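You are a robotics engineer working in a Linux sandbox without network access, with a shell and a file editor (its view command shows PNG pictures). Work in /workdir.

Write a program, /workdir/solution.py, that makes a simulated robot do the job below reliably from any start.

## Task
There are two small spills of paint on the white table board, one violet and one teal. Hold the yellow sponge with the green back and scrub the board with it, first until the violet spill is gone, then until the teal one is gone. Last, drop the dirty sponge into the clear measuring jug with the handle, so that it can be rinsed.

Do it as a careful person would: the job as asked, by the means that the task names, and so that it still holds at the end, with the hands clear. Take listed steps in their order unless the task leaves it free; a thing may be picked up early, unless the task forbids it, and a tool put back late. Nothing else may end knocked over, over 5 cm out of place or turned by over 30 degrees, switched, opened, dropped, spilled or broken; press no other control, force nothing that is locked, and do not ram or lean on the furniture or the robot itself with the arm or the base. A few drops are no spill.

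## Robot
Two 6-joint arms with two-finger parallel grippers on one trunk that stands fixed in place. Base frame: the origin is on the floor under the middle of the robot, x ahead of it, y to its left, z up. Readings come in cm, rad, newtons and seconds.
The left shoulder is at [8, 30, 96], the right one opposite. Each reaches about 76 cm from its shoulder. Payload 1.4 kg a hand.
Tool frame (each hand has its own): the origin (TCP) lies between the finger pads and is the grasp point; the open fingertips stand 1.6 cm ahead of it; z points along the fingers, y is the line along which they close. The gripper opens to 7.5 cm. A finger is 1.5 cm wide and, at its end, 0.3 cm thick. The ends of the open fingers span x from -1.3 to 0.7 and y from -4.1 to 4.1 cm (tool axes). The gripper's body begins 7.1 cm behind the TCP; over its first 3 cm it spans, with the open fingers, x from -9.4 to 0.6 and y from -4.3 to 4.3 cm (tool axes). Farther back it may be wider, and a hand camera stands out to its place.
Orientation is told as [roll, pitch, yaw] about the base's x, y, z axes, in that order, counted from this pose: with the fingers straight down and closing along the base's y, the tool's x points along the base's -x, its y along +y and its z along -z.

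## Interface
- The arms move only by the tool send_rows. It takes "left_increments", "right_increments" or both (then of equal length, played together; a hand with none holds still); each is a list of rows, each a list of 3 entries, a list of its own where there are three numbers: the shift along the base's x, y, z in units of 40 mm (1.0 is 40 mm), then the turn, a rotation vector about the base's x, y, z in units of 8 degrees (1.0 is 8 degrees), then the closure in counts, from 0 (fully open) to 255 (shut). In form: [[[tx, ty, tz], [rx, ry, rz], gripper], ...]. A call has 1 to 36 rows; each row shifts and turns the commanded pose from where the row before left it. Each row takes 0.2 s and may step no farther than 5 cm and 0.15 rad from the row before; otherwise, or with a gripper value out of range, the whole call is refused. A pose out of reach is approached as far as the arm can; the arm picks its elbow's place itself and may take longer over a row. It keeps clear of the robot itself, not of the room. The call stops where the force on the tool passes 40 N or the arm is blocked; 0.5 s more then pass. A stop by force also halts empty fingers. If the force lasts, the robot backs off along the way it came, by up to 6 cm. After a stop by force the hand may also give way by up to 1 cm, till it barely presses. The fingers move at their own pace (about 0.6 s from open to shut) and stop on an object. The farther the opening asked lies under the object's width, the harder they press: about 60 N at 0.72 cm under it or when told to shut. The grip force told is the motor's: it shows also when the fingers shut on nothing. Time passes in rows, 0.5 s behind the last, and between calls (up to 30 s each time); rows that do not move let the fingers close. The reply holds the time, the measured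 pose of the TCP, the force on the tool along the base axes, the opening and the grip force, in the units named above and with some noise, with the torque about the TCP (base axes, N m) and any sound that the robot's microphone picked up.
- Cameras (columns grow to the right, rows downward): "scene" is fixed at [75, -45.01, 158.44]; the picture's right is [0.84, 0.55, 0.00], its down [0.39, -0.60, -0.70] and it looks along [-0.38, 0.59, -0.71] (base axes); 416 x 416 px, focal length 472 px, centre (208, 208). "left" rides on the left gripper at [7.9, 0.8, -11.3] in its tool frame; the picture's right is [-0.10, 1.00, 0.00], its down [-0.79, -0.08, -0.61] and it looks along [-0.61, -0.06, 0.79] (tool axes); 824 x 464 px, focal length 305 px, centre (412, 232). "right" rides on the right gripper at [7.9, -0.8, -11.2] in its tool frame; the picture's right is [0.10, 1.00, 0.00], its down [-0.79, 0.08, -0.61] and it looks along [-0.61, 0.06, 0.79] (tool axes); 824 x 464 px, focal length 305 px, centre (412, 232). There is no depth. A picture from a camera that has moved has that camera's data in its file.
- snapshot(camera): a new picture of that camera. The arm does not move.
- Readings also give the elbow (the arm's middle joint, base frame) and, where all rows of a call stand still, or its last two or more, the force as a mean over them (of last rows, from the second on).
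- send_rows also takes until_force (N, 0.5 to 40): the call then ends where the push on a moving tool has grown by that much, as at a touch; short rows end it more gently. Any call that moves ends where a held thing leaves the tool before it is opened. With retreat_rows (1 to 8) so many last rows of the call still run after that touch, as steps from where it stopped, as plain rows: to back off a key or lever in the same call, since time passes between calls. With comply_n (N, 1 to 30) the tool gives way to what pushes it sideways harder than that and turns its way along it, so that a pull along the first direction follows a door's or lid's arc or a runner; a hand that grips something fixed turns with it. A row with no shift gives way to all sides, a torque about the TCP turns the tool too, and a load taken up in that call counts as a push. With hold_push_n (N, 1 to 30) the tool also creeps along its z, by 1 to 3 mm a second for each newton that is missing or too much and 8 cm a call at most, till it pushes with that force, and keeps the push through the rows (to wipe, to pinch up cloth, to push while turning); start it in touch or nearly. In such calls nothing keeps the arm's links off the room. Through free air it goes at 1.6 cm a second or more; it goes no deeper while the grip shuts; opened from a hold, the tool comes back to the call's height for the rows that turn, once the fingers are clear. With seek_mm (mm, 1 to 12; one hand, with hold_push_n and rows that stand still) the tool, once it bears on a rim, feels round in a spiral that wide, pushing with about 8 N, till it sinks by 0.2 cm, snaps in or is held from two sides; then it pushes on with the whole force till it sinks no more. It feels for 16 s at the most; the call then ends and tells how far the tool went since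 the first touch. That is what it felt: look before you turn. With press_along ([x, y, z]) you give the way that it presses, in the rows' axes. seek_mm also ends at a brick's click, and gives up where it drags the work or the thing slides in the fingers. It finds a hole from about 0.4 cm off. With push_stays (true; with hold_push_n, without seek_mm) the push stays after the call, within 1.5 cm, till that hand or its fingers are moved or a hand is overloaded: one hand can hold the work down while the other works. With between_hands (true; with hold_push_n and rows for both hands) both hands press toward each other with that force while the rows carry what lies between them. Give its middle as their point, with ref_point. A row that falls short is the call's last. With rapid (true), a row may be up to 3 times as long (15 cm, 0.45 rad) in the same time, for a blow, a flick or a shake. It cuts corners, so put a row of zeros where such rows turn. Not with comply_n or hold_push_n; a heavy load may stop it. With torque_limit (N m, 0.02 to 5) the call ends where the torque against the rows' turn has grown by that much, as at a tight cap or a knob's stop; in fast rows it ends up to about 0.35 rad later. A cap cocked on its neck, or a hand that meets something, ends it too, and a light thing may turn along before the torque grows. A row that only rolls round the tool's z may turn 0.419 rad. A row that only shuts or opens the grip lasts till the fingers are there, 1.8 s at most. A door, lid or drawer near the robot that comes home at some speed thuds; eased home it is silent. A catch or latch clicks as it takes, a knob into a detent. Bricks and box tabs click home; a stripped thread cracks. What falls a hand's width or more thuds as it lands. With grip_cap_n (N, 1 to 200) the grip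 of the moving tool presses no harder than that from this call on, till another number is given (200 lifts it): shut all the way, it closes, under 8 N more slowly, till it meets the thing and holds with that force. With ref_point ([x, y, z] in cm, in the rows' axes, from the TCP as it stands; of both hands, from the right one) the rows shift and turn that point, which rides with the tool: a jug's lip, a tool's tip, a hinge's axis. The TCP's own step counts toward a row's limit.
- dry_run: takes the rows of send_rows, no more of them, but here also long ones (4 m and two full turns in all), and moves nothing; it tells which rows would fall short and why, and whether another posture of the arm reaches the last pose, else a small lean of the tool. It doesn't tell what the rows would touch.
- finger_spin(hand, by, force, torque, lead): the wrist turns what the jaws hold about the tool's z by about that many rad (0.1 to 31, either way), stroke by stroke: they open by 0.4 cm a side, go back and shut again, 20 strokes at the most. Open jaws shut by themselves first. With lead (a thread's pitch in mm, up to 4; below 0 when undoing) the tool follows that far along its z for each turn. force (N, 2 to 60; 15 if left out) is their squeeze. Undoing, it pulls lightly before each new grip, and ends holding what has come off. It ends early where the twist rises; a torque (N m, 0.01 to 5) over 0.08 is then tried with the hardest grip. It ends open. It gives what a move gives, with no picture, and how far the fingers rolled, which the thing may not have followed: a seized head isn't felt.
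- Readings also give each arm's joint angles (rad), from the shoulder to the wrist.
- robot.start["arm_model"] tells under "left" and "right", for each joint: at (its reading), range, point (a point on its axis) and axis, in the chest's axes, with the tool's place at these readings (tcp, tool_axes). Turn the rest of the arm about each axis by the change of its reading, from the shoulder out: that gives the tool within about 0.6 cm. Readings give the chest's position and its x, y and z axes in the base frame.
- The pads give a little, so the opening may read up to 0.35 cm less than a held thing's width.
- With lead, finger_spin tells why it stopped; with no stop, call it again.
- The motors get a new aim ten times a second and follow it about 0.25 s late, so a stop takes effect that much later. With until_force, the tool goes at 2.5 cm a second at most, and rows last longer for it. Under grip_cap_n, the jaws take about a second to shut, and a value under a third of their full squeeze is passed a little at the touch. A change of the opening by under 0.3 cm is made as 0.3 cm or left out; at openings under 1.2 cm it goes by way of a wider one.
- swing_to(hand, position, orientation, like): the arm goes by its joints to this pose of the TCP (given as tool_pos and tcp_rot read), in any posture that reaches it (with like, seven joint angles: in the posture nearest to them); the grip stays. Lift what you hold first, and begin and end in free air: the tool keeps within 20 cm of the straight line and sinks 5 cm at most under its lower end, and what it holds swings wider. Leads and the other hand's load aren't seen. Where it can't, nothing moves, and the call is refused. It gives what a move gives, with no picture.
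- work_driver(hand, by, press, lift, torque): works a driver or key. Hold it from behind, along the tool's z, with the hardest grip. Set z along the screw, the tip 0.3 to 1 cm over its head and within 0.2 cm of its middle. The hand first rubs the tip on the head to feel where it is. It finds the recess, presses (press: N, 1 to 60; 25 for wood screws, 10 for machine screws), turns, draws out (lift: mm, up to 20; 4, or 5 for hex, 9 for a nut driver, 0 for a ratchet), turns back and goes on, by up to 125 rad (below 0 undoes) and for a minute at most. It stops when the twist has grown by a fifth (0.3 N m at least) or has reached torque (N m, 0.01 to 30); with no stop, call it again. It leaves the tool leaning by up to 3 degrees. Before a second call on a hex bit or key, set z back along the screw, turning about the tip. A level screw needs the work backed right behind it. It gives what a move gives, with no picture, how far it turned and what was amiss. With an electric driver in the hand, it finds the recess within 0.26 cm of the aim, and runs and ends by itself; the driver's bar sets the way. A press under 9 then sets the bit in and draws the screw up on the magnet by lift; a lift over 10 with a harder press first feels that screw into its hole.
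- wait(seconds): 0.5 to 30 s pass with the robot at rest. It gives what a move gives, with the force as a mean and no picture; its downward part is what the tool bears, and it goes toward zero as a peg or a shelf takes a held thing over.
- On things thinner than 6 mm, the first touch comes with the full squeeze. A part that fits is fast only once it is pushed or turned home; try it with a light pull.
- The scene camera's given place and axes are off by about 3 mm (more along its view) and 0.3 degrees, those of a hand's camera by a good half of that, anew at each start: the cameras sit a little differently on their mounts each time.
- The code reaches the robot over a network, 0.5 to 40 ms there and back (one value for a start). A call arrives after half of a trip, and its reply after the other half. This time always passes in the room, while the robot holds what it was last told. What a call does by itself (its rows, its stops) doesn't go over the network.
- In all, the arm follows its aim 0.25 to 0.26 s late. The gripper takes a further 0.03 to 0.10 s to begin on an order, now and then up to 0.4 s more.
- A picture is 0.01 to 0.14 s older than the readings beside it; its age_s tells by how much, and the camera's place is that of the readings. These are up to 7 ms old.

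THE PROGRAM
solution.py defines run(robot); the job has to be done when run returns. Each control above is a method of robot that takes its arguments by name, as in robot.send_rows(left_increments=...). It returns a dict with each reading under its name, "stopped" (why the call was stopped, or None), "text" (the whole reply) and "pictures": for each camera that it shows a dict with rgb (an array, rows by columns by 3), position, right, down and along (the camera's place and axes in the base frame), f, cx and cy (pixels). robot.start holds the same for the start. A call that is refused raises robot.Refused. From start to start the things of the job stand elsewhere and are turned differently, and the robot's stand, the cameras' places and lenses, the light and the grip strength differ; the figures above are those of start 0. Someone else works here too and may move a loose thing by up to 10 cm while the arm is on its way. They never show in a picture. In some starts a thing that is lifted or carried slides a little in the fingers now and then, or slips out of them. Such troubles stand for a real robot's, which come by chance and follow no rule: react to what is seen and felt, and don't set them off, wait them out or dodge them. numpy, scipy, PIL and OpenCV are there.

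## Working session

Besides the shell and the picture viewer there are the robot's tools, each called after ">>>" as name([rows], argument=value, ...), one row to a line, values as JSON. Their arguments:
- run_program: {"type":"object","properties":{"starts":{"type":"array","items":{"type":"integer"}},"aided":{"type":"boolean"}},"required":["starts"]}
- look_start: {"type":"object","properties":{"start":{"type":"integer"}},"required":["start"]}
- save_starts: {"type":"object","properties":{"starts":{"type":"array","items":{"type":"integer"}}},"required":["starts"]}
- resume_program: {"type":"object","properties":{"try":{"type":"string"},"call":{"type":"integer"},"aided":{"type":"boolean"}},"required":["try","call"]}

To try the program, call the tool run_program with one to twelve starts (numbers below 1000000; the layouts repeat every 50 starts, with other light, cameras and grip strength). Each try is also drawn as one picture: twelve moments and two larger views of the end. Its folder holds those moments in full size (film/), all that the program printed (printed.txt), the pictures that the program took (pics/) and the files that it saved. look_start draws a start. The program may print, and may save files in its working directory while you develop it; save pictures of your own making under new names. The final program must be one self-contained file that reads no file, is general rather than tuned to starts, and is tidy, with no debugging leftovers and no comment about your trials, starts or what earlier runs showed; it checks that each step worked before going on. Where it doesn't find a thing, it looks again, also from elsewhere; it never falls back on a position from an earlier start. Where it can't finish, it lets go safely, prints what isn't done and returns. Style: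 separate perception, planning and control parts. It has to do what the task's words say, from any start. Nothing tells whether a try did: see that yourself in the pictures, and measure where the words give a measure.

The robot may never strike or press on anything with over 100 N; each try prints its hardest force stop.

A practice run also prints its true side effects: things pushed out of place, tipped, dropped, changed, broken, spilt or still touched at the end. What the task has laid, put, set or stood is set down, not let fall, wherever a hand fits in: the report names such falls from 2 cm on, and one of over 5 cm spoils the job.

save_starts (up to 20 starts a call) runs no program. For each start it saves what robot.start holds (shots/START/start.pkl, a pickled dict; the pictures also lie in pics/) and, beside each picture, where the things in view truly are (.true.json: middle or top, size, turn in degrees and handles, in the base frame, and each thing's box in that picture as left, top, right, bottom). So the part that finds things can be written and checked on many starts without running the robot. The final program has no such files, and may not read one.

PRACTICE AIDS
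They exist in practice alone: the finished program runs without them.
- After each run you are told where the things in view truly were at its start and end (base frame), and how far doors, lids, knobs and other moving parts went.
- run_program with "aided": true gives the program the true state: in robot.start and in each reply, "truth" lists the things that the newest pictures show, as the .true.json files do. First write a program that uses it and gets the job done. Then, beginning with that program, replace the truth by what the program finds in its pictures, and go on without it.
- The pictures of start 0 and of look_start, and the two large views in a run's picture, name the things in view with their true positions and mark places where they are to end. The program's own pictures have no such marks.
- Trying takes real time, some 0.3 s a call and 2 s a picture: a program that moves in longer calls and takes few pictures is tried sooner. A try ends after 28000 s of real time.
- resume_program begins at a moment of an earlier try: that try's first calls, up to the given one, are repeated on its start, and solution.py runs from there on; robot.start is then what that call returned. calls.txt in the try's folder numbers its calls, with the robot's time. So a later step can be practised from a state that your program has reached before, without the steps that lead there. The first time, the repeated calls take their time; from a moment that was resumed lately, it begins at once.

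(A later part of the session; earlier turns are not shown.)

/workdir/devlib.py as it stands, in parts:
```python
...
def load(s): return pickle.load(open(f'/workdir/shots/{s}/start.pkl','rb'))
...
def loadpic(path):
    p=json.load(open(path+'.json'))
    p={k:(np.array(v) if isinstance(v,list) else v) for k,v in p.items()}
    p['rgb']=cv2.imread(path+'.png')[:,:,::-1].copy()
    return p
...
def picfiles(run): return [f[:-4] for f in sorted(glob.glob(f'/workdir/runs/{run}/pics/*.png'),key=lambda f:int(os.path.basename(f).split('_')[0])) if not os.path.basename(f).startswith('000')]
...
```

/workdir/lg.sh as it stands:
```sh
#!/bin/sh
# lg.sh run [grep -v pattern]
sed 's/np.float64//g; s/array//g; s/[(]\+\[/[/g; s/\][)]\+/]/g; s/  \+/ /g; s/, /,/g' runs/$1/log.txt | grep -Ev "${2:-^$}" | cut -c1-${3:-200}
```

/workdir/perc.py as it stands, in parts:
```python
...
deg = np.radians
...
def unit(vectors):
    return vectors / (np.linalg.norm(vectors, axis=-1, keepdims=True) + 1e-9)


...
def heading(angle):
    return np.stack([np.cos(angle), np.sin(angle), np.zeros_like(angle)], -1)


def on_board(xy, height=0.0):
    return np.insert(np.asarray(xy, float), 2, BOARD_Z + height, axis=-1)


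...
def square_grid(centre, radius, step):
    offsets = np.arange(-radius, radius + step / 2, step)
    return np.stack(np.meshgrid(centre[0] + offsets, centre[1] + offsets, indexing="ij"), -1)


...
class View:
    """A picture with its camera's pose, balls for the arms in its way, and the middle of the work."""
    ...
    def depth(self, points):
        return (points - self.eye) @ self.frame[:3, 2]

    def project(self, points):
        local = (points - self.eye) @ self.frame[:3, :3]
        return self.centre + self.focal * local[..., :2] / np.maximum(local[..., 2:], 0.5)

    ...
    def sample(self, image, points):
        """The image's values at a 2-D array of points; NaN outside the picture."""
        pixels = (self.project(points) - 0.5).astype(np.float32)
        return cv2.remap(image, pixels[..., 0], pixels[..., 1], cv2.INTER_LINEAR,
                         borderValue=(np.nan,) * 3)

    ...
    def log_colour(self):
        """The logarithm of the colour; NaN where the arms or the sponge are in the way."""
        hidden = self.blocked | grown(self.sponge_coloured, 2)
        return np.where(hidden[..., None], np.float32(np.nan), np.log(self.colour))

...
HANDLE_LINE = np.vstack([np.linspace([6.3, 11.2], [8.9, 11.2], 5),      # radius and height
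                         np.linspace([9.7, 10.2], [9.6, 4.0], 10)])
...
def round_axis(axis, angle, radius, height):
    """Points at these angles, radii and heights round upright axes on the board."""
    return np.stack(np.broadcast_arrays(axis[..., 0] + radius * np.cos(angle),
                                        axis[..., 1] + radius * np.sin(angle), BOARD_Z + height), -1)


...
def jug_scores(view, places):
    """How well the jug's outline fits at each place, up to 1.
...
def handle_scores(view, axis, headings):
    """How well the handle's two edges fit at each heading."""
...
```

```bash
cd /workdir && for r in 622 609 624 620 625 606 618 613 627 631 600; do echo "=== $r"; ./lg.sh 028_start$r | grep -E 'choose|SETBACK|STOP|SHORT|remains|down' | cut -c1-150; done
```

```text
=== 622
 0.0 2 SHORT 11 the arm can: row 9 (row 9: joint 4 at its end (1 is at the shoulder); short by 0.4 cm and 0.0 rad)
 3.2 3 SHORT 11 the arm can: row 10 (row 10: joint 4 at its end (1 is at the shoulder); short by 1.5 cm and 0.0 rad)
 42.1 27 choose right 1.8 [ 48.4 -17.68 78.4 ] [-27. 24. -0.] shift None clutter 6.9
 82.2 66 down [ 0.22 0.19 -0.37] F [-0.5,-0.1,8.3] [56. 24. -0.]
127.2 81 remains violet [[34.19,-3.92],(0.56)),[33.55,-6.44],(0.34))] insight 1.00 ['22_right','23_scene','28_right','29_scene']
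140.1 95 down [ 0.37 0.3 -0.53] F [-2.4,-2.1,9.8] [43. 24. 0.]
184.9 110 remains violet [[32.93,-5.45],(0.4))] insight 1.00 ['22_right','23_scene','34_right','35_scene']
197.8 124 down [ 0.22 0.43 -0.58] F [-3.4,-3.8,10.8] [42. 24. 0.]
242.6 139 remains violet [] insight 1.00 ['22_right','23_scene','40_right','41_scene']
257.5 157 down [ 0.5 0.08 -0.64] F [-1.6,-0.7,6.7] [ 4. 24. 0.]
302.0 172 remains teal [] insight 1.00 ['43_right','44_scene','49_right','50_scene']
=== 609
 0.0 2 SHORT 11 the arm can: row 10 (row 10: joint 4 at its end (1 is at the shoulder); short by 1.5 cm and 0.0 rad)
 3.4 3 SHORT 11 the arm can: row 10 (row 10: joint 4 at its end (1 is at the shoulder); short by 1.5 cm and 0.0 rad)
 40.7 26 choose right 62.9 [ 46.64 -10.38 78.4 ] [-39. 36. -10.] shift None clutter -0.1
 40.7 26 choose right 0.2 [ 44.6 -11.15 80.5 ] [26. 20. -0.] shift [8.69 2.33 0. ] clutter 1.5
 58.5 37 down [ 0.32 0.17 -0.68] F [-1.7,-0.9,8.8] [26. 20. -0.]
 71.2 45 choose right 56.9 [53.94 -8.04 78.4 ] [-39. 36. 0.] shift None clutter 6.0
 91.2 64 STOP stopped in row 2 (right hand): the held thing left the tool; the commanded pose is now the
115.9 87 down [ 0.49 0.56 -0.26] F [-3.3,-1.2,7.4] [38. 36. 0.]
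160.7 102 remains violet [] insight 1.00 ['25_right','26_scene','31_right','32_scene']
180.8 121 down [ 0.85 0.15 -0.4 ] F [-4.8,0.0,5.6] [10. 36. -0.]
226.3 136 remains teal [] insight 1.00 ['34_right','35_scene','40_right','41_scene']
226.3 136 SETBACK in drop this hold does not reach the jug
242.0 143 down [0.04 0.34 0.25] F [-2.5,-1.3,3.6] [38. 36. 0.]
279.0 167 choose left 0.2 [46.95 2.39 78.4 ] [38. 24. 0.] shift None clutter 11.7
297.5 184 STOP stopped in row 2 (left hand): the held thing left the tool; the commanded pose is now the 
=== 624
 0.0 2 SHORT 11 the arm can: row 10 (row 10: joint 4 at its end (1 is at the shoulder); short by 1.3 cm and 0.0 rad)
 3.3 3 SHORT 11 the arm can: row 10 (row 10: joint 4 at its end (1 is at the shoulder); short by 1.5 cm and 0.0 rad)
 39.2 26 choose right 8.7 [59.29 -6.63 78.4 ] [-40. 36. 5.] shift None clutter -0.5
 39.2 26 choose right 0.2 [58.84 -6.41 80.29] [24. 30. 0.] shift [-6.36 -6.36 0. ] clutter 4.4
 56.1 37 down [ 0.45 0.38 -0.36] F [3.6,1.8,5.4] [24. 30. 0.]
 71.2 45 choose right 2.7 [ 52.92 -12.55 78.4 ] [-40. 36. 0.] shift None clutter 10.5
107.7 82 down [ 0.58 0.76 -0.18] F [-3.6,-3.6,6.0] [37. 36. 0.]
152.4 97 remains violet [] insight 1.00 ['25_right','26_scene','31_right','32_scene']
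172.2 116 down [ 0.77 0.18 -0.68] F [-1.7,0.4,5.1] [10. 36. 0.]
216.5 130 remains teal [] insight 1.00 ['34_right','35_scene','40_right','41_scene']
=== 620
 0.0 2 SHORT 11 the arm can: row 10 (row 10: joint 4 at its end (1 is at the shoulder); short by 1.5 cm and 0.0 rad)
 3.5 3 SHORT 11 the arm can: row 10 (row 10: joint 4 at its end (1 is at the shoulder); short by 1.5 cm and 0.0 rad)
 44.2 27 choose left 0.4 [29.36 -1.77 78.4 ] [-75. 24. 0.] shift None clutter 14.2
 58.4 40 STOP stopped in row 3 (left hand): the held thing left the tool; the commanded pose is now the 
 82.4 64 down [ 0.33 -0.23 -0.91] F [-2.6,0.8,11.1] [-26. 24. 0.]
127.3 79 remains violet [] insight 1.00 ['22_left','23_scene','28_left','29_scene']
142.2 97 down [ 0.04 -0.26 -0.63] F [-0.7,1.6,6.3] [-55. 24. 0.]
187.0 112 remains teal [] insight 1.00 ['31_left','32_scene','37_left','38_scene']
=== 625
 0.0 2 SHORT 11 the arm can: row 10 (row 10: joint 4 at its end (1 is at the shoulder); short by 1.5 cm and 0.0 rad)
 3.4 3 SHORT 11 the arm can: row 9 (row 9: joint 4 at its end (1 is at the shoulder); short by 0.9 cm and 0.0 rad)
 42.8 26 choose left 0.8 [31.1 -3.24 78.4 ] [-153. 24. 0.] shift None clutter 14.9
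 65.6 46 STOP stopped in row 2 (left hand): the held thing left the tool; the commanded pose is now the 
 90.5 70 down [ 0.47 -0.31 -1.1 ] F [-4.0,1.6,12.4] [-25. 24. 0.]
135.3 85 remains violet [[41.87,16.49],(0.72))] insight 1.00 ['22_left','23_scene','28_left','29_scene']
149.6 101 down [ 0.46 -0.18 -1.42] F [-4.0,0.1,13.2] [-21. 24. -0.]
194.4 116 remains violet [] insight 1.00 ['22_left','23_scene','34_left','35_scene']
209.5 134 down [ 0.07 -0.29 -0.4 ] F [-0.6,0.5,4.3] [-54. 24. 0.]
253.9 149 remains teal [] insight 1.00 ['37_left','38_scene','43_left','44_scene']
=== 606
 0.0 2 SHORT 11 the arm can: row 10 (row 10: joint 4 at its end (1 is at the shoulder); short by 1.5 cm and 0.0 rad)
 3.4 3 SHORT 11 the arm can: row 10 (row 10: joint 4 at its end (1 is at the shoulder); short by 1.4 cm and 0.0 rad)
 38.6 26 choose right 0.2 [ 49.74 -11.42 78.4 ] [75. 24. 0.] shift None clutter 6.0
 75.8 62 down [ 0.3 0.3 -0.38] F [-2.8,-2.6,10.8] [43. 24. 0.]
121.2 77 remains violet [] insight 1.00 ['22_right','23_scene','28_right','29_scene']
137.5 95 down [ 0.5 0.15 -0.66] F [-3.1,0.2,7.0] [ 9. 24. 0.]
182.8 110 remains teal [] insight 1.00 ['31_right','32_scene','37_right','38_scene']
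=== 618
 0.0 2 SHORT 11 the arm can: row 10 (row 10: joint 4 at its end (1 is at the shoulder); short by 1.4 cm and 0.0 rad)
 3.3 3 SHORT 11 the arm can: row 10 (row 10: joint 4 at its end (1 is at the shoulder); short by 1.6 cm and 0.0 rad)
 39.7 26 choose right 1.4 [54.53 0.6 78.4 ] [31. 30. 0.] shift None clutter 7.2
 76.6 61 down [ 0.56 0.29 -0.25] F [-2.0,0.2,6.9] [43. 30. -0.]
122.3 76 remains violet [] insight 1.00 ['22_right','23_scene','28_right','29_scene']
139.4 96 down [ 0.48 0.23 -0.42] F [-4.1,-0.2,6.0] [14. 30. 0.]
184.1 111 remains teal [] insight 1.00 ['31_right','32_scene','37_right','38_scene']
=== 613
 0.0 2 SHORT 11 the arm can: row 10 (row 10: joint 4 at its end (1 is at the shoulder); short by 1.5 cm and 0.0 rad)
 3.4 3 SHORT 11 the arm can: row 9 (row 9: joint 4 at its end (1 is at the shoulder); short by 0.6 cm and 0.0 rad)
 40.6 26 choose right 0.9 [44.9 -8.56 78.4 ] [113. 24. -0.] shift None clutter 10.5
 80.0 61 down [ 0.31 0.31 -0.5 ] F [-2.6,-2.3,9.6] [50. 24. -0.]
125.8 76 remains violet [] insight 1.00 ['22_right','23_scene','28_right','29_scene']
140.5 93 down [ 0.37 0.19 -0.47] F [-2.9,-0.6,5.9] [17. 24. -0.]
184.3 107 remains teal [] insight 1.00 ['31_right','32_scene','37_right','38_scene']
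=== 627
 0.0 2 SHORT 11 the arm can: row 10 (row 10: joint 4 at its end (1 is at the shoulder); short by 1.5 cm and 0.0 rad)
 3.4 3 SHORT 11 the arm can: row 10 (row 10: joint 4 at its end (1 is at the shoulder); short by 1.5 cm and 0.0 rad)
 11.6 9 SHORT 4 the arm can: row 2 (row 2: joint 4 at its end (1 is at the shoulder); short by 1.9 cm and 0.017 rad)
 44.3 27 choose right 0.8 [ 23.96 -38.58 78.4 ] [-28. -3. 0.] shift None clutter 10.2
 75.0 60 down [ 0.03 0.2 -0.68] F [-1.0,-0.4,9.6] [-46. -3. -0.]
119.6 75 remains violet [[ 28.53,-27.32],(0.72)),[ 30.28,-25.04],(0.41))] insight 1.00 ['22_right','23_scene','28_right','29_scene']
130.2 87 down [-0.01 -0.07 -0.45] F [0.8,0.3,8.0] [-13. -3. 0.]
173.2 101 remains violet [] insight 1.00 ['22_right','23_scene','34_right','35_scene']
187.5 118 down [ 0.01 -0.14 -0.16] F [0.3,0.8,7.2] [-43. -3. -0.]
231.7 133 remains teal [[ 29.23,-51.23],(0.54))] insight 1.00 ['37_right','38_scene','43_right','44_scene']
243.4 146 down [ 0.23 -0.24 -0.36] F [-0.8,-0.2,8.8] [-42. -3. -0.]
286.9 160 remains teal [] insight 1.00 ['37_right','38_scene','49_right','50_scene']
=== 631
 0.0 2 SHORT 11 the arm can: row 10 (row 10: joint 4 at its end (1 is at the shoulder); short by 1.6 cm and 0.0 rad)
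 3.3 3 SHORT 11 the arm can: row 10 (row 10: joint 4 at its end (1 is at the shoulder); short by 1.5 cm and 0.0 rad)
 44.1 27 choose right 3.9 [49.47 -7.14 78.4 ] [-49. 30. 0.] shift None clutter 9.9
 62.4 46 STOP stopped in row 3 (right hand): the held thing left the tool; the commanded pose is now the
 84.1 68 down [ 0.46 0.38 -0.42] F [-3.0,-1.6,6.8] [43. 30. 0.]
129.5 83 remains violet [] insight 1.00 ['22_right','23_scene','28_right','29_scene']
146.0 102 down [ 0.49 0.15 -0.31] F [2.4,1.0,4.2] [15. 30. -0.]
191.8 118 remains teal [] insight 1.00 ['31_right','32_scene','37_right','38_scene']
=== 600
 0.0 2 SHORT 11 the arm can: row 10 (row 10: joint 4 at its end (1 is at the shoulder); short by 1.5 cm and 0.0 rad)
 3.4 3 SHORT 11 the arm can: row 10 (row 10: joint 4 at its end (1 is at the shoulder); short by 1.4 cm and 0.0 rad)
 40.2 26 choose right 0.3 [ 44.87 -10.54 78.4 ] [-26. 24. -0.] shift None clutter 17.1
 76.5 62 down [ 0.26 0.28 -0.4 ] F [0.8,1.8,7.3] [49. 24. 0.]
122.1 77 remains violet [] insight 1.00 ['22_right','23_scene','28_right','29_scene']
137.7 95 down [ 0.43 0.16 -0.65] F [-5.1,-1.5,6.9] [19. 24. 0.]
181.2 109 remains teal [] insight 1.00 ['31_right','32_scene','37_right','38_scene']
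```

```bash
cd /workdir && cat devlib.py; ls runs/028_start604/pics | head -40; cat t_stale.py | head -40
```

```text
import json,pickle,numpy as np,cv2
def load(s): return pickle.load(open(f'/workdir/shots/{s}/start.pkl','rb'))
def truth(s):
    th={}
    for c in ['scene','left','right']:
        for t in json.load(open(f'/workdir/shots/{s}/pics/000_{c}.true.json'))['things']:
            th.setdefault(t['name'],t)
    return th
def proj(p,P):
    d=np.asarray(P,float)-p['position']
    z=d@p['along']
    return np.stack([p['cx']+p['f']*(d@p['right'])/z,p['cy']+p['f']*(d@p['down'])/z],-1)
def back(p,uv,z):
    uv=np.asarray(uv,float)
    r=p['along']+((uv[...,0:1]-p['cx'])*p['right']+(uv[...,1:2]-p['cy'])*p['down'])/p['f']
    return p['position']+r*((z-p['position'][2])/r[...,2:3])
def jug_axis(t):
    a=np.radians(t['yaw']); return np.array(t['centre'][:2])-1.45*np.array([np.cos(a),np.sin(a)]),a
def ortho(p,z=76.0,x0=20,x1=90,y0=-45,y1=45,res=0.2):
    X,Y=np.meshgrid(np.arange(x1,x0,-res),np.arange(y1,y0,-res),indexing='ij')
    uv=proj(p,np.stack([X,Y,np.full_like(X,z)],-1)).astype(np.float32)
    return cv2.remap(p['rgb'],uv[...,0]-.5,uv[...,1]-.5,cv2.INTER_LINEAR),X,Y
def loadpic(path):
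    p=json.load(open(path+'.json'))
    p={k:(np.array(v) if isinstance(v,list) else v) for k,v in p.items()}
    p['rgb']=cv2.imread(path+'.png')[:,:,::-1].copy()
    return p
import glob,os
def picfiles(run): return [f[:-4] for f in sorted(glob.glob(f'/workdir/runs/{run}/pics/*.png'),key=lambda f:int(os.path.basename(f).split('_')[0])) if not os.path.basename(f).startswith('000')]
def pic(run,n): return loadpic(picfiles(run)[int(str(n).split('_')[0])])
def stand(s):
    """2x2 rotation and shift taking table coordinates (those of start 20) to the base frame of start s"""
    ref={'spirit level':(53.5,-21.0,-90),'paper towel':(87.7,15.4,None),'paint tray':(77.5,65.0,None),'dial':(78,-8,None)}
    th=truth(s); a=0.0 if s%50 in (20,25,27) else np.pi/4
    if 'spirit level' in th: a=np.radians(th['spirit level']['yaw']+90)
    R=np.array([[np.cos(a),-np.sin(a)],[np.sin(a),np.cos(a)]])
    for n,v in ref.items():
        if n in th: return R,np.array(th[n]['centre'][:2])-R@np.array(v[:2])
def spills(s):
    R,t=stand(s); return [R@np.array(v)+t for v in ((40.0,12.8),(38.0,-15.2))]
000_left.json
000_left.png
000_right.json
000_right.png
000_scene.json
000_scene.png
001_scene.json
001_scene.png
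008_scene.json
008_scene.png
009_right.json
009_right.png
010_left.json
010_left.png
013_right.json
013_right.png
015_right.json
015_right.png
018_right.json
018_right.png
020_right.json
020_right.png
023_right.json
023_right.png
025_right.json
025_right.png
028_right.json
028_right.png
032_scene.json
032_scene.png
033_right.json
033_right.png
034_left.json
034_left.png
037_scene.json
037_scene.png
038_left.json
038_left.png
039_right.json
039_right.png
import perc as P, sys
from devlib import *
for run in sys.argv[1:]:
    V={}
    for n,f,b in pickle.load(open(f'runs/{run}/dev.pkl','rb'))['views']: V[n]=f
    F=picfiles(run); out=[]
    for n,f in V.items():
        if 'right' not in n: continue
        p=json.load(open(F[int(n.split('_')[0])]+'.json'))
        d=np.linalg.inv(P.camera_pose(p))@f
        out.append('%s %s %s'%(n[:-6],d[:3,3].round(1),np.degrees(P.Rotation.from_matrix(d[:3,:3]).as_rotvec()).round().astype(int)))
    print(run); print('; '.join(out[9:36]).replace('  ',' '))
print({k:v for k,v in p.items() if k in('age_s','t')}, list(p))
```

View /workdir/runs/028_start604/film.png

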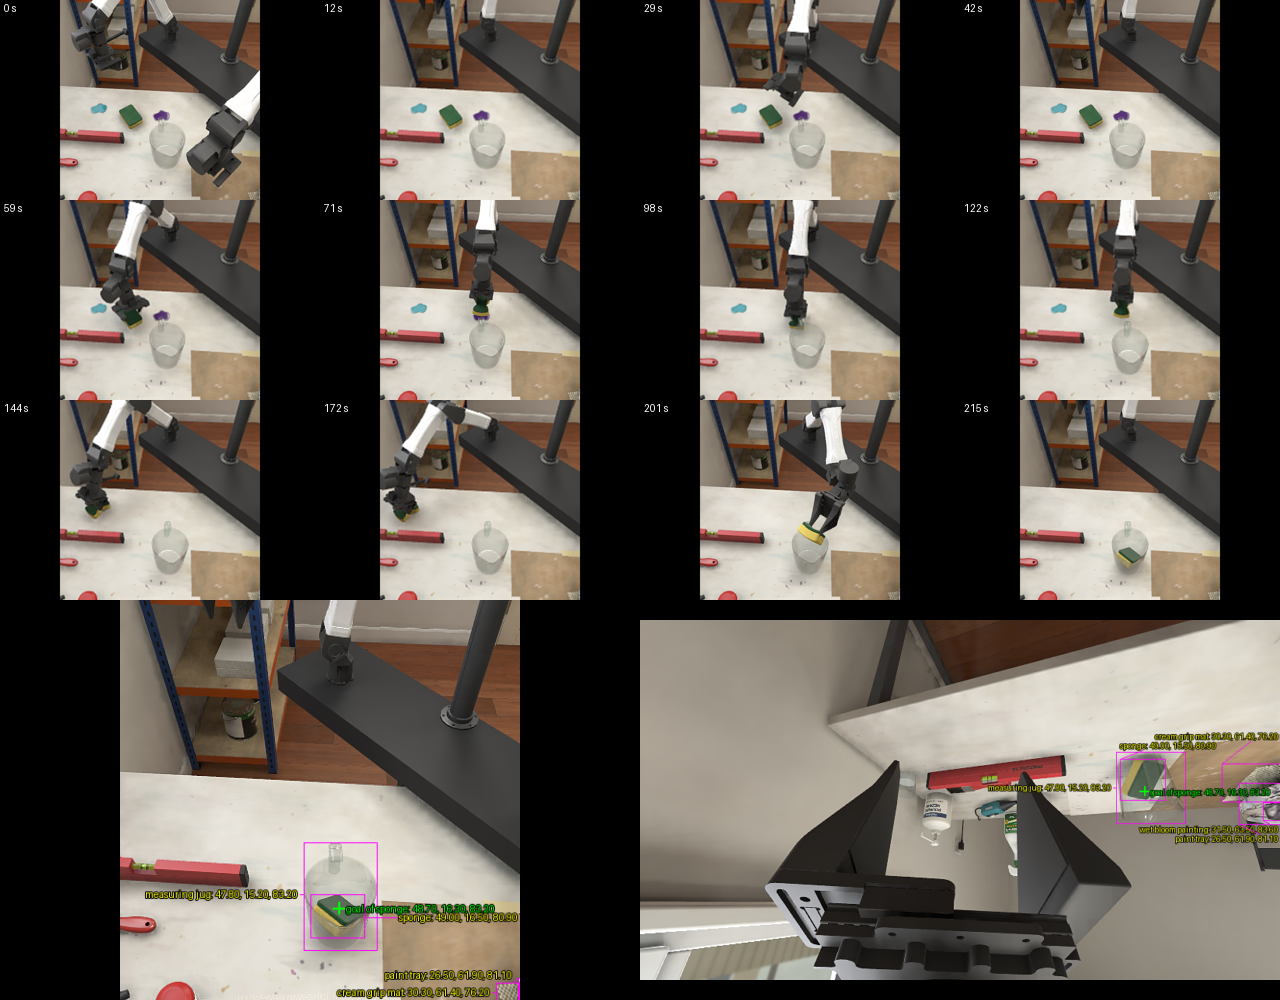

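```bash
cd /workdir && cat > t_hd.py <<'E'
import perc as P, sys, re, glob
from devlib import *
def views_of(run):
    V={}
    for n,f,b in pickle.load(open(f'runs/{run}/dev.pkl','rb'))['views']: V[n]=(f,b)
    return V
def mk(run,V,n,F):
    p=loadpic(F[int(n.split('_')[0])]); f,b=V[n]
    return P.View(p,f,b,np.array([50.,0.]))
if __name__=='__main__':
    run=sys.argv[1]; V=views_of(run); F=picfiles(run); ims=[]
    H=P.deg(np.arange(0,360,4))
    for n in sys.argv[4:]:
        v=mk(run,V,n,F); pl=P.square_grid(np.array([float(sys.argv[2]),float(sys.argv[3])]),3,.1).reshape(-1,2)
        s=P.jug_scores(v,pl); ax=pl[s.argmax()]
        hs=P.handle_scores(v,ax,H)
        top=np.argsort(-hs)[:6]
        print(n,round(s.max(),2),ax.round(1),[(int(4*k),round(float(hs[k]),2)) for k in top],'at 232..252',hs[58:64].round(2))
        c=v.project(P.on_board(ax,7)).astype(int); r=int(14*v.focal/v.depth(P.on_board(ax,7)))
        im=cv2.getRectSubPix(v.rgb[:,:,::-1].copy(),(2*r,2*r),(float(c[0]),float(c[1]))); k=450/(2*r); im=cv2.resize(im,(450,450),interpolation=cv2.INTER_CUBIC)
        for a,col in ((H[top[0]],(0,0,255)),(P.deg(242),(0,160,0))):
            for q in v.project(P.round_axis(ax,a,*P.HANDLE_LINE.T)): cv2.circle(im,tuple(((q-c+r-.5)*k).astype(int).tolist()),1,col,-1)
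        ims.append(im)
    while len(ims)%4: ims.append(ims[0]*0)
    cv2.imwrite('tmp/m.png',np.vstack([np.hstack(ims[i:i+4]) for i in range(0,len(ims),4)]))
E
python3 t_hd.py 028_start604 47.5 14 11_scene 12_right 13_left 4_right 5_right 7_right 22_right 25_right
ls -d runs/*/dev.pkl | wc -l; grep -l 'true \[ *[0-9]' runs/*/log.txt | wc -l
```

```text
11_scene 0.88 [47.4 13.9] [(112, 0.28), (316, 0.25), (244, 0.24), (116, 0.21), (312, 0.19), (240, 0.15)] at 232..252 [ 0.   -0.05  0.15  0.24  0.04 -0.09]
12_right 0.63 [47.4 13.9] [(28, 0.33), (108, 0.29), (268, 0.22), (72, 0.19), (24, 0.18), (240, 0.14)] at 232..252 [-0.08 -0.04  0.14  0.12  0.02 -0.11]
13_left 0.79 [47.9 14.4] [(284, 0.42), (288, 0.41), (152, 0.22), (160, 0.21), (268, 0.17), (116, 0.16)] at 232..252 [-0.02  0.01  0.1   0.09  0.05  0.03]
4_right 0.51 [47.9 15.5] [(108, 0.28), (224, 0.24), (68, 0.2), (216, 0.2), (156, 0.15), (160, 0.11)] at 232..252 [ 0.1  -0.   -0.02  0.05 -0.01 -0.02]
5_right 0.49 [47.8 14.2] [(280, 0.29), (48, 0.26), (288, 0.26), (44, 0.25), (84, 0.24), (332, 0.18)] at 232..252 [ 0.   -0.03  0.04  0.12 -0.02 -0.07]
7_right 0.57 [47.4 14.4] [(60, 0.26), (212, 0.23), (96, 0.23), (220, 0.21), (100, 0.19), (104, 0.17)] at 232..252 [ 0.1   0.06  0.04  0.11  0.01 -0.06]
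22_right 0.27 [47.5 14.3] [(248, 0.26), (240, 0.2), (204, 0.14), (192, 0.13), (244, 0.12), (196, 0.12)] at 232..252 [-0.   -0.1   0.2   0.12  0.26 -0.09]
25_right 0.09 [47.9 16.2] [(4, 0.16), (260, 0.15), (252, 0.14), (16, 0.13), (256, 0.09), (276, 0.08)] at 232..252 [ 0.    0.   -0.01  0.02 -0.03  0.14]
106
82
```

View /workdir/tmp/m.png

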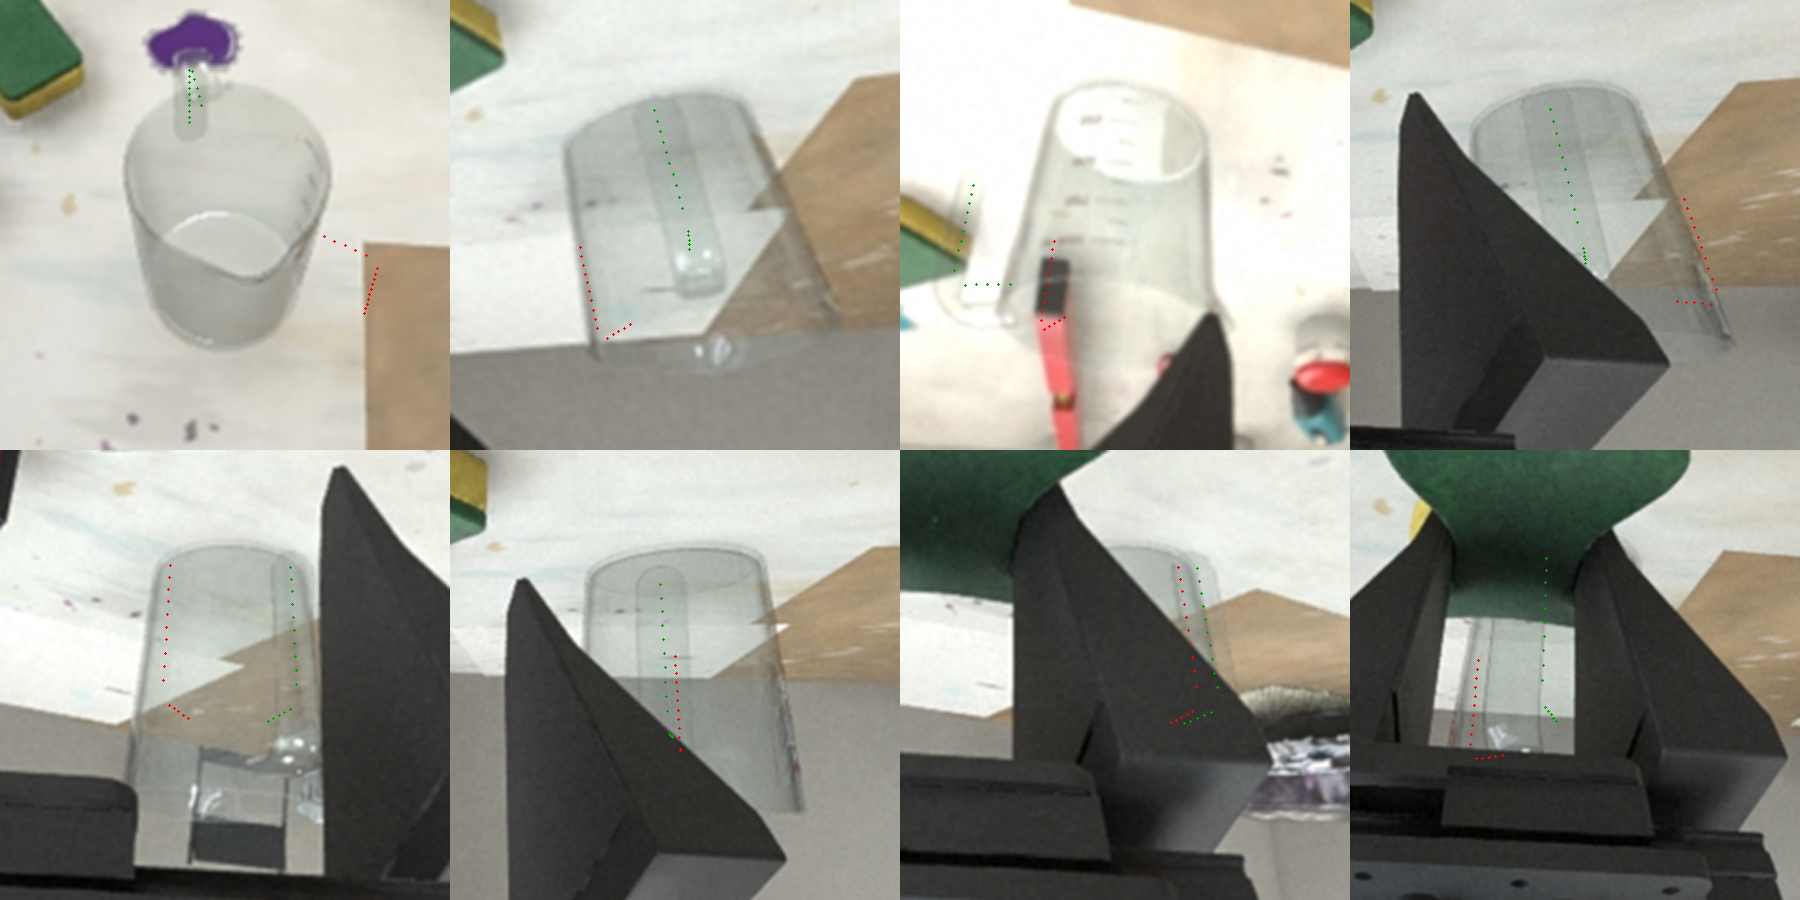

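```bash
cd /workdir && cat > t_hd2.py <<'E'
import perc as P, sys, re, glob
from devlib import *
from t_hd import views_of, mk
from multiprocessing import Pool
def one(run):
    try: V=views_of(run); F=picfiles(run)
    except Exception as e: return []
    out=[]; last=None
    for l in open(f'runs/{run}/log.txt'):
        m=re.search(r' jug .* true \[([^\]]*)\] (.*)',l)
        if not m: continue
        t=np.array(m.group(1).split(),float)
        if np.isnan(t).any(): continue
        ns=re.findall(r"'(\d+_\w+)'",m.group(2))
        if len(ns)!=3 or not all(n in V for n in ns): continue
        item=[]
        try:
          for n in ns:
            v=mk(run,V,n,F); pl=P.square_grid(t[:2],2.5,.1).reshape(-1,2); s=P.jug_scores(v,pl)
            item.append((n,F[int(n.split('_')[0])],V[n],pl[s.argmax()],float(s.max())))
        except Exception as e: print(run,e); continue
        out.append((run,t,item))
    return out[:2]
if __name__=='__main__':
    runs=[p.split('/')[1] for p in sorted(glob.glob('runs/*/dev.pkl'))]
    with Pool(4) as p: D=sum(p.map(one,runs),[])
    pickle.dump(D,open('tmp/handles.pkl','wb')); print(len(D),len({d[0] for d in D}),sorted({int(d[0].split('start')[1])%50 for d in D}))
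E
nproc; time python3 t_hd2.py
```

```text
2
005_start0 list index out of range
005_start0 list index out of range
005_start0 list index out of range
005_start0 list index out of range
005_start0 list index out of range
005_start0 list index out of range
005_start0 list index out of range
164 82 [0, 1, 2, 3, 4, 5, 6, 7, 8, 9, 10, 11, 12, 13, 14, 15, 16, 17, 18, 19, 20, 22, 24, 25, 27, 31]
real	1m8.701s
user	1m49.706s
sys	0m1.464s
```

```bash
cd /workdir && cat > t_hd3.py <<'E'
import perc as P, sys
from devlib import *
from scipy.ndimage import grey_dilation
D=pickle.load(open('tmp/handles.pkl','rb'))
H=P.deg(np.arange(0,360,2)); OFF=np.arange(-3,3.01,0.125)
# cache: for each view log-colour sampled on [heading, point on line, offset in units of half width]
C=[]
for run,t,item in D:
    vs=[]
    for n,f,(fr,b),ax,s in item:
        v=P.View(loadpic(f),fr,b,np.array([50.,0.]))
        line=P.round_axis(ax,H[:,None],*P.HANDLE_LINE.T)
        across=P.unit(np.cross(np.gradient(line,axis=1),line-v.eye))
        br=np.abs(np.sum(across*P.heading(H[:,None]+np.pi/2),-1,keepdims=True))
        across=across*(0.4+0.6*br)
        pts=line[:,:,None]+across[:,:,None]*OFF[:,None]
        g=v.sample(v.log_colour.mean(2).astype(np.float32),pts.reshape(len(H),-1,3)).reshape(len(H),-1,len(OFF))
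        vs.append(dict(n=n,s=s,g=g.astype(np.float16),old=P.handle_scores(v,ax,H[::2]),br=br[...,0].astype(np.float16)))
    C.append((run,t,vs))
pickle.dump(C,open('tmp/handles2.pkl','wb'))
E
time python3 t_hd3.py; cat > t_hd4.py <<'E'
import pickle,numpy as np,cv2
from scipy.ndimage import grey_dilation
C=pickle.load(open('tmp/handles2.pkl','rb'))
def wrap(a): return (a+180)%360-180
for run,t,vs in C:
    h=sum(grey_dilation(v['old'],3,mode='wrap') for v in vs if v['s']>0.3); A=np.arange(0,360,4)
    e=np.abs(wrap(A-t[2])); near=h[e<=8].max(); far=h[e>20].max()
    if near-far<0.25: print(run,t[2],'true %.2f false %.2f'%(near,far),[round(v['s'],2) for v in vs])
rows=[]
for run,t,vs in C[1::2][:80]:
    k=int(round((t[2]%360)/2))%180
    row=[]
    for v in vs:
        g=v['g'][k].astype(float); g=g-np.nanmedian(g,axis=1,keepdims=True)
        row.append(np.pad(np.clip(np.nan_to_num(128+g*1000,nan=0),0,255),2))
    rows.append(np.hstack(row))
rows+= [rows[0]*0]*(-len(rows)%16)
im=np.hstack([np.vstack(rows[i:i+16]) for i in range(0,len(rows),16)])
cv2.imwrite('tmp/m.png',cv2.resize(im.astype(np.uint8),None,fx=2.2,fy=3,interpolation=cv2.INTER_NEAREST))
E
python3 t_hd4.py 2>/dev/null
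```

```text
real	0m26.964s
user	0m24.496s
sys	0m1.446s
```

View /workdir/tmp/m.png

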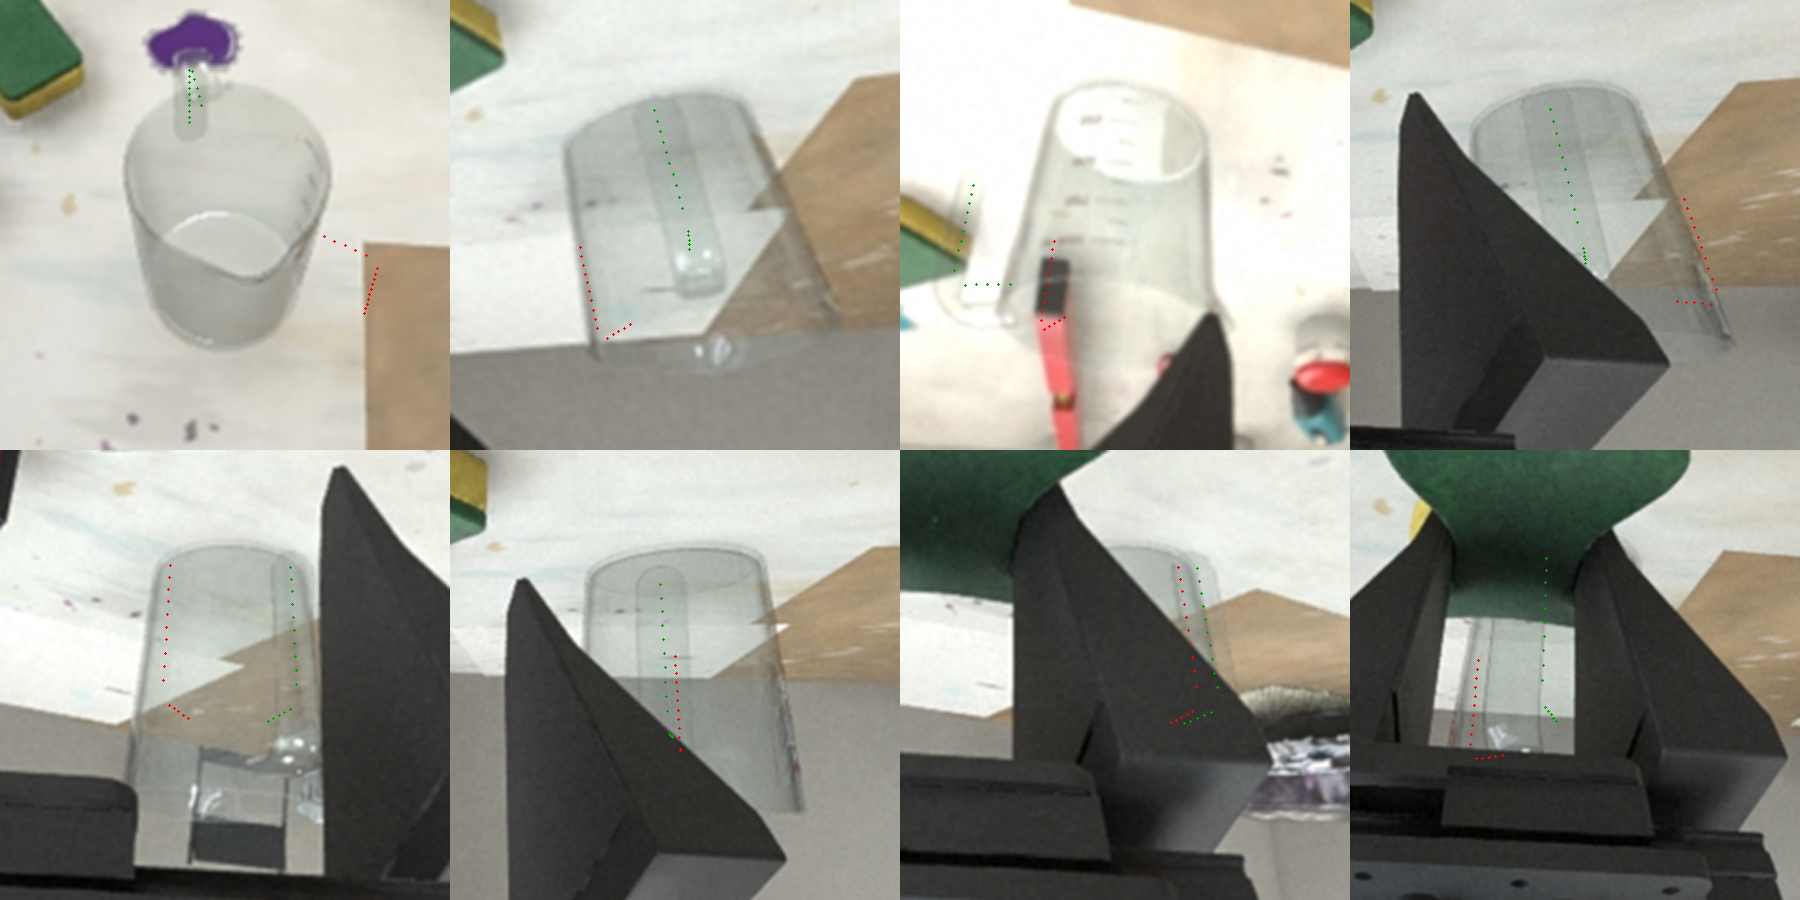

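```bash
cd /workdir && sed -i "s/    h=sum(grey/    if not any(v['s']>0.3 for v in vs): continue\n    h=sum(grey/" t_hd4.py && python3 -W ignore t_hd4.py
```

```text
006_start4 -118.0 true 0.64 false 0.70 [0.87, 0.64, 0.77]
006_start4 -118.0 true 0.81 false 0.68 [0.86, 0.67, 0.78]
006_start6 38.0 true 1.23 false 1.01 [0.77, 0.67, 0.58]
006_start9 136.0 true 1.20 false 1.10 [0.87, 0.59, 0.49]
007_start4 -118.0 true 0.54 false 0.70 [0.87, 0.66, 0.74]
007_start4 -118.0 true 0.76 false 0.67 [0.86, 0.68, 0.75]
008_start51 -44.0 true 1.08 false 0.87 [0.8, 0.74, 0.64]
008_start52 127.0 true 0.94 false 0.78 [0.88, 0.55, 0.79]
008_start60 79.0 true 0.88 false 1.07 [0.76, 0.73, 0.55]
008_start60 79.0 true 0.83 false 1.08 [0.78, 0.75, 0.49]
008_start65 127.0 true 0.90 false 0.69 [0.79, 0.68, 0.45]
008_start67 138.0 true 0.84 false 0.89 [0.85, 0.7, 0.54]
008_start67 138.0 true 0.75 false 1.01 [0.87, 0.7, 0.55]
009_start104 -118.0 true 0.74 false 0.71 [0.65, 0.6, 0.75]
009_start104 -118.0 true 0.86 false 0.74 [0.64, 0.59, 0.75]
009_start105 67.0 true 1.03 false 0.83 [0.85, 0.71, 0.65]
009_start113 -136.0 true 0.72 false 0.58 [0.78, 0.68, 0.34]
009_start114 149.0 true 0.99 false 1.28 [0.81, 0.49, 0.69]
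009_start116 -45.0 true 1.10 false 0.87 [0.76, 0.6, 0.76]
009_start116 -45.0 true 1.09 false 0.93 [0.77, 0.56, 0.77]
010_start154 -118.0 true 0.80 false 0.90 [0.7, 0.66, 0.74]
010_start154 -118.0 true 0.93 false 0.84 [0.69, 0.67, 0.74]
013_start105 67.0 true 1.12 false 0.90 [0.83, 0.67, 0.63]
013_start105 67.0 true 1.04 false 0.81 [0.85, 0.73, 0.6]
013_start107 38.0 true 0.76 false 0.66 [0.84, 0.65, 0.63]
015_start404 -118.0 true 0.96 false 0.87 [0.56, 0.56, 0.69]
015_start404 -118.0 true 0.98 false 0.81 [0.56, 0.55, 0.71]
015_start407 38.0 true 0.64 false 0.65 [0.85, 0.65, 0.65]
015_start407 38.0 true 0.58 false 0.59 [0.86, 0.7, 0.66]
015_start410 79.0 true 1.19 false 1.06 [0.8, 0.69, 0.58]
015_start415 127.0 true 0.93 false 0.74 [0.9, 0.62, 0.48]
015_start415 127.0 true 0.93 false 0.68 [0.89, 0.61, 0.51]
015_start417 138.0 true 0.78 false 0.86 [0.8, 0.66, 0.59]
015_start417 138.0 true 0.88 false 0.79 [0.8, 0.68, 0.54]
016_start404 -118.0 true 0.80 false 0.78 [0.56, 0.56, 0.75]
016_start404 -118.0 true 0.94 false 0.73 [0.56, 0.57, 0.73]
016_start407 38.0 true 0.92 false 0.76 [0.86, 0.71, 0.7]
016_start415 127.0 true 0.87 false 0.63 [0.89, 0.63, 0.52]
016_start417 138.0 true 0.96 false 0.80 [0.81, 0.68, 0.65]
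023_start25 -118.0 true 0.80 false 0.70 [0.93, 0.48, 0.53]
023_start25 -118.0 true 0.75 false 0.79 [0.93, 0.44, 0.52]
025_start25 -118.0 true 0.77 false 0.62 [0.93, 0.43, 0.65]
025_start25 -118.0 true 0.60 false 0.75 [0.93, 0.41, 0.62]
028_start604 -118.0 true 0.47 false 0.74 [0.89, 0.59, 0.7]
028_start604 -118.0 true 0.50 false 0.75 [0.89, 0.63, 0.79]
028_start609 136.0 true 1.34 false 1.15 [0.86, 0.5, 0.45]
028_start613 -136.0 true 1.11 false 1.18 [0.7, 0.62, 0.62]
028_start613 -136.0 true 1.04 false 1.18 [0.7, 0.62, 0.59]
028_start624 163.0 true 0.75 false 0.58 [0.83, 0.57, 0.59]
028_start625 -118.0 true 0.99 false 0.89 [0.78, 0.38, 0.64]
028_start625 -118.0 true 1.05 false 1.09 [0.79, 0.4, 0.53]
028_start627 -22.0 true 0.56 false 0.59 [0.36, 0.37, 0.62]
```

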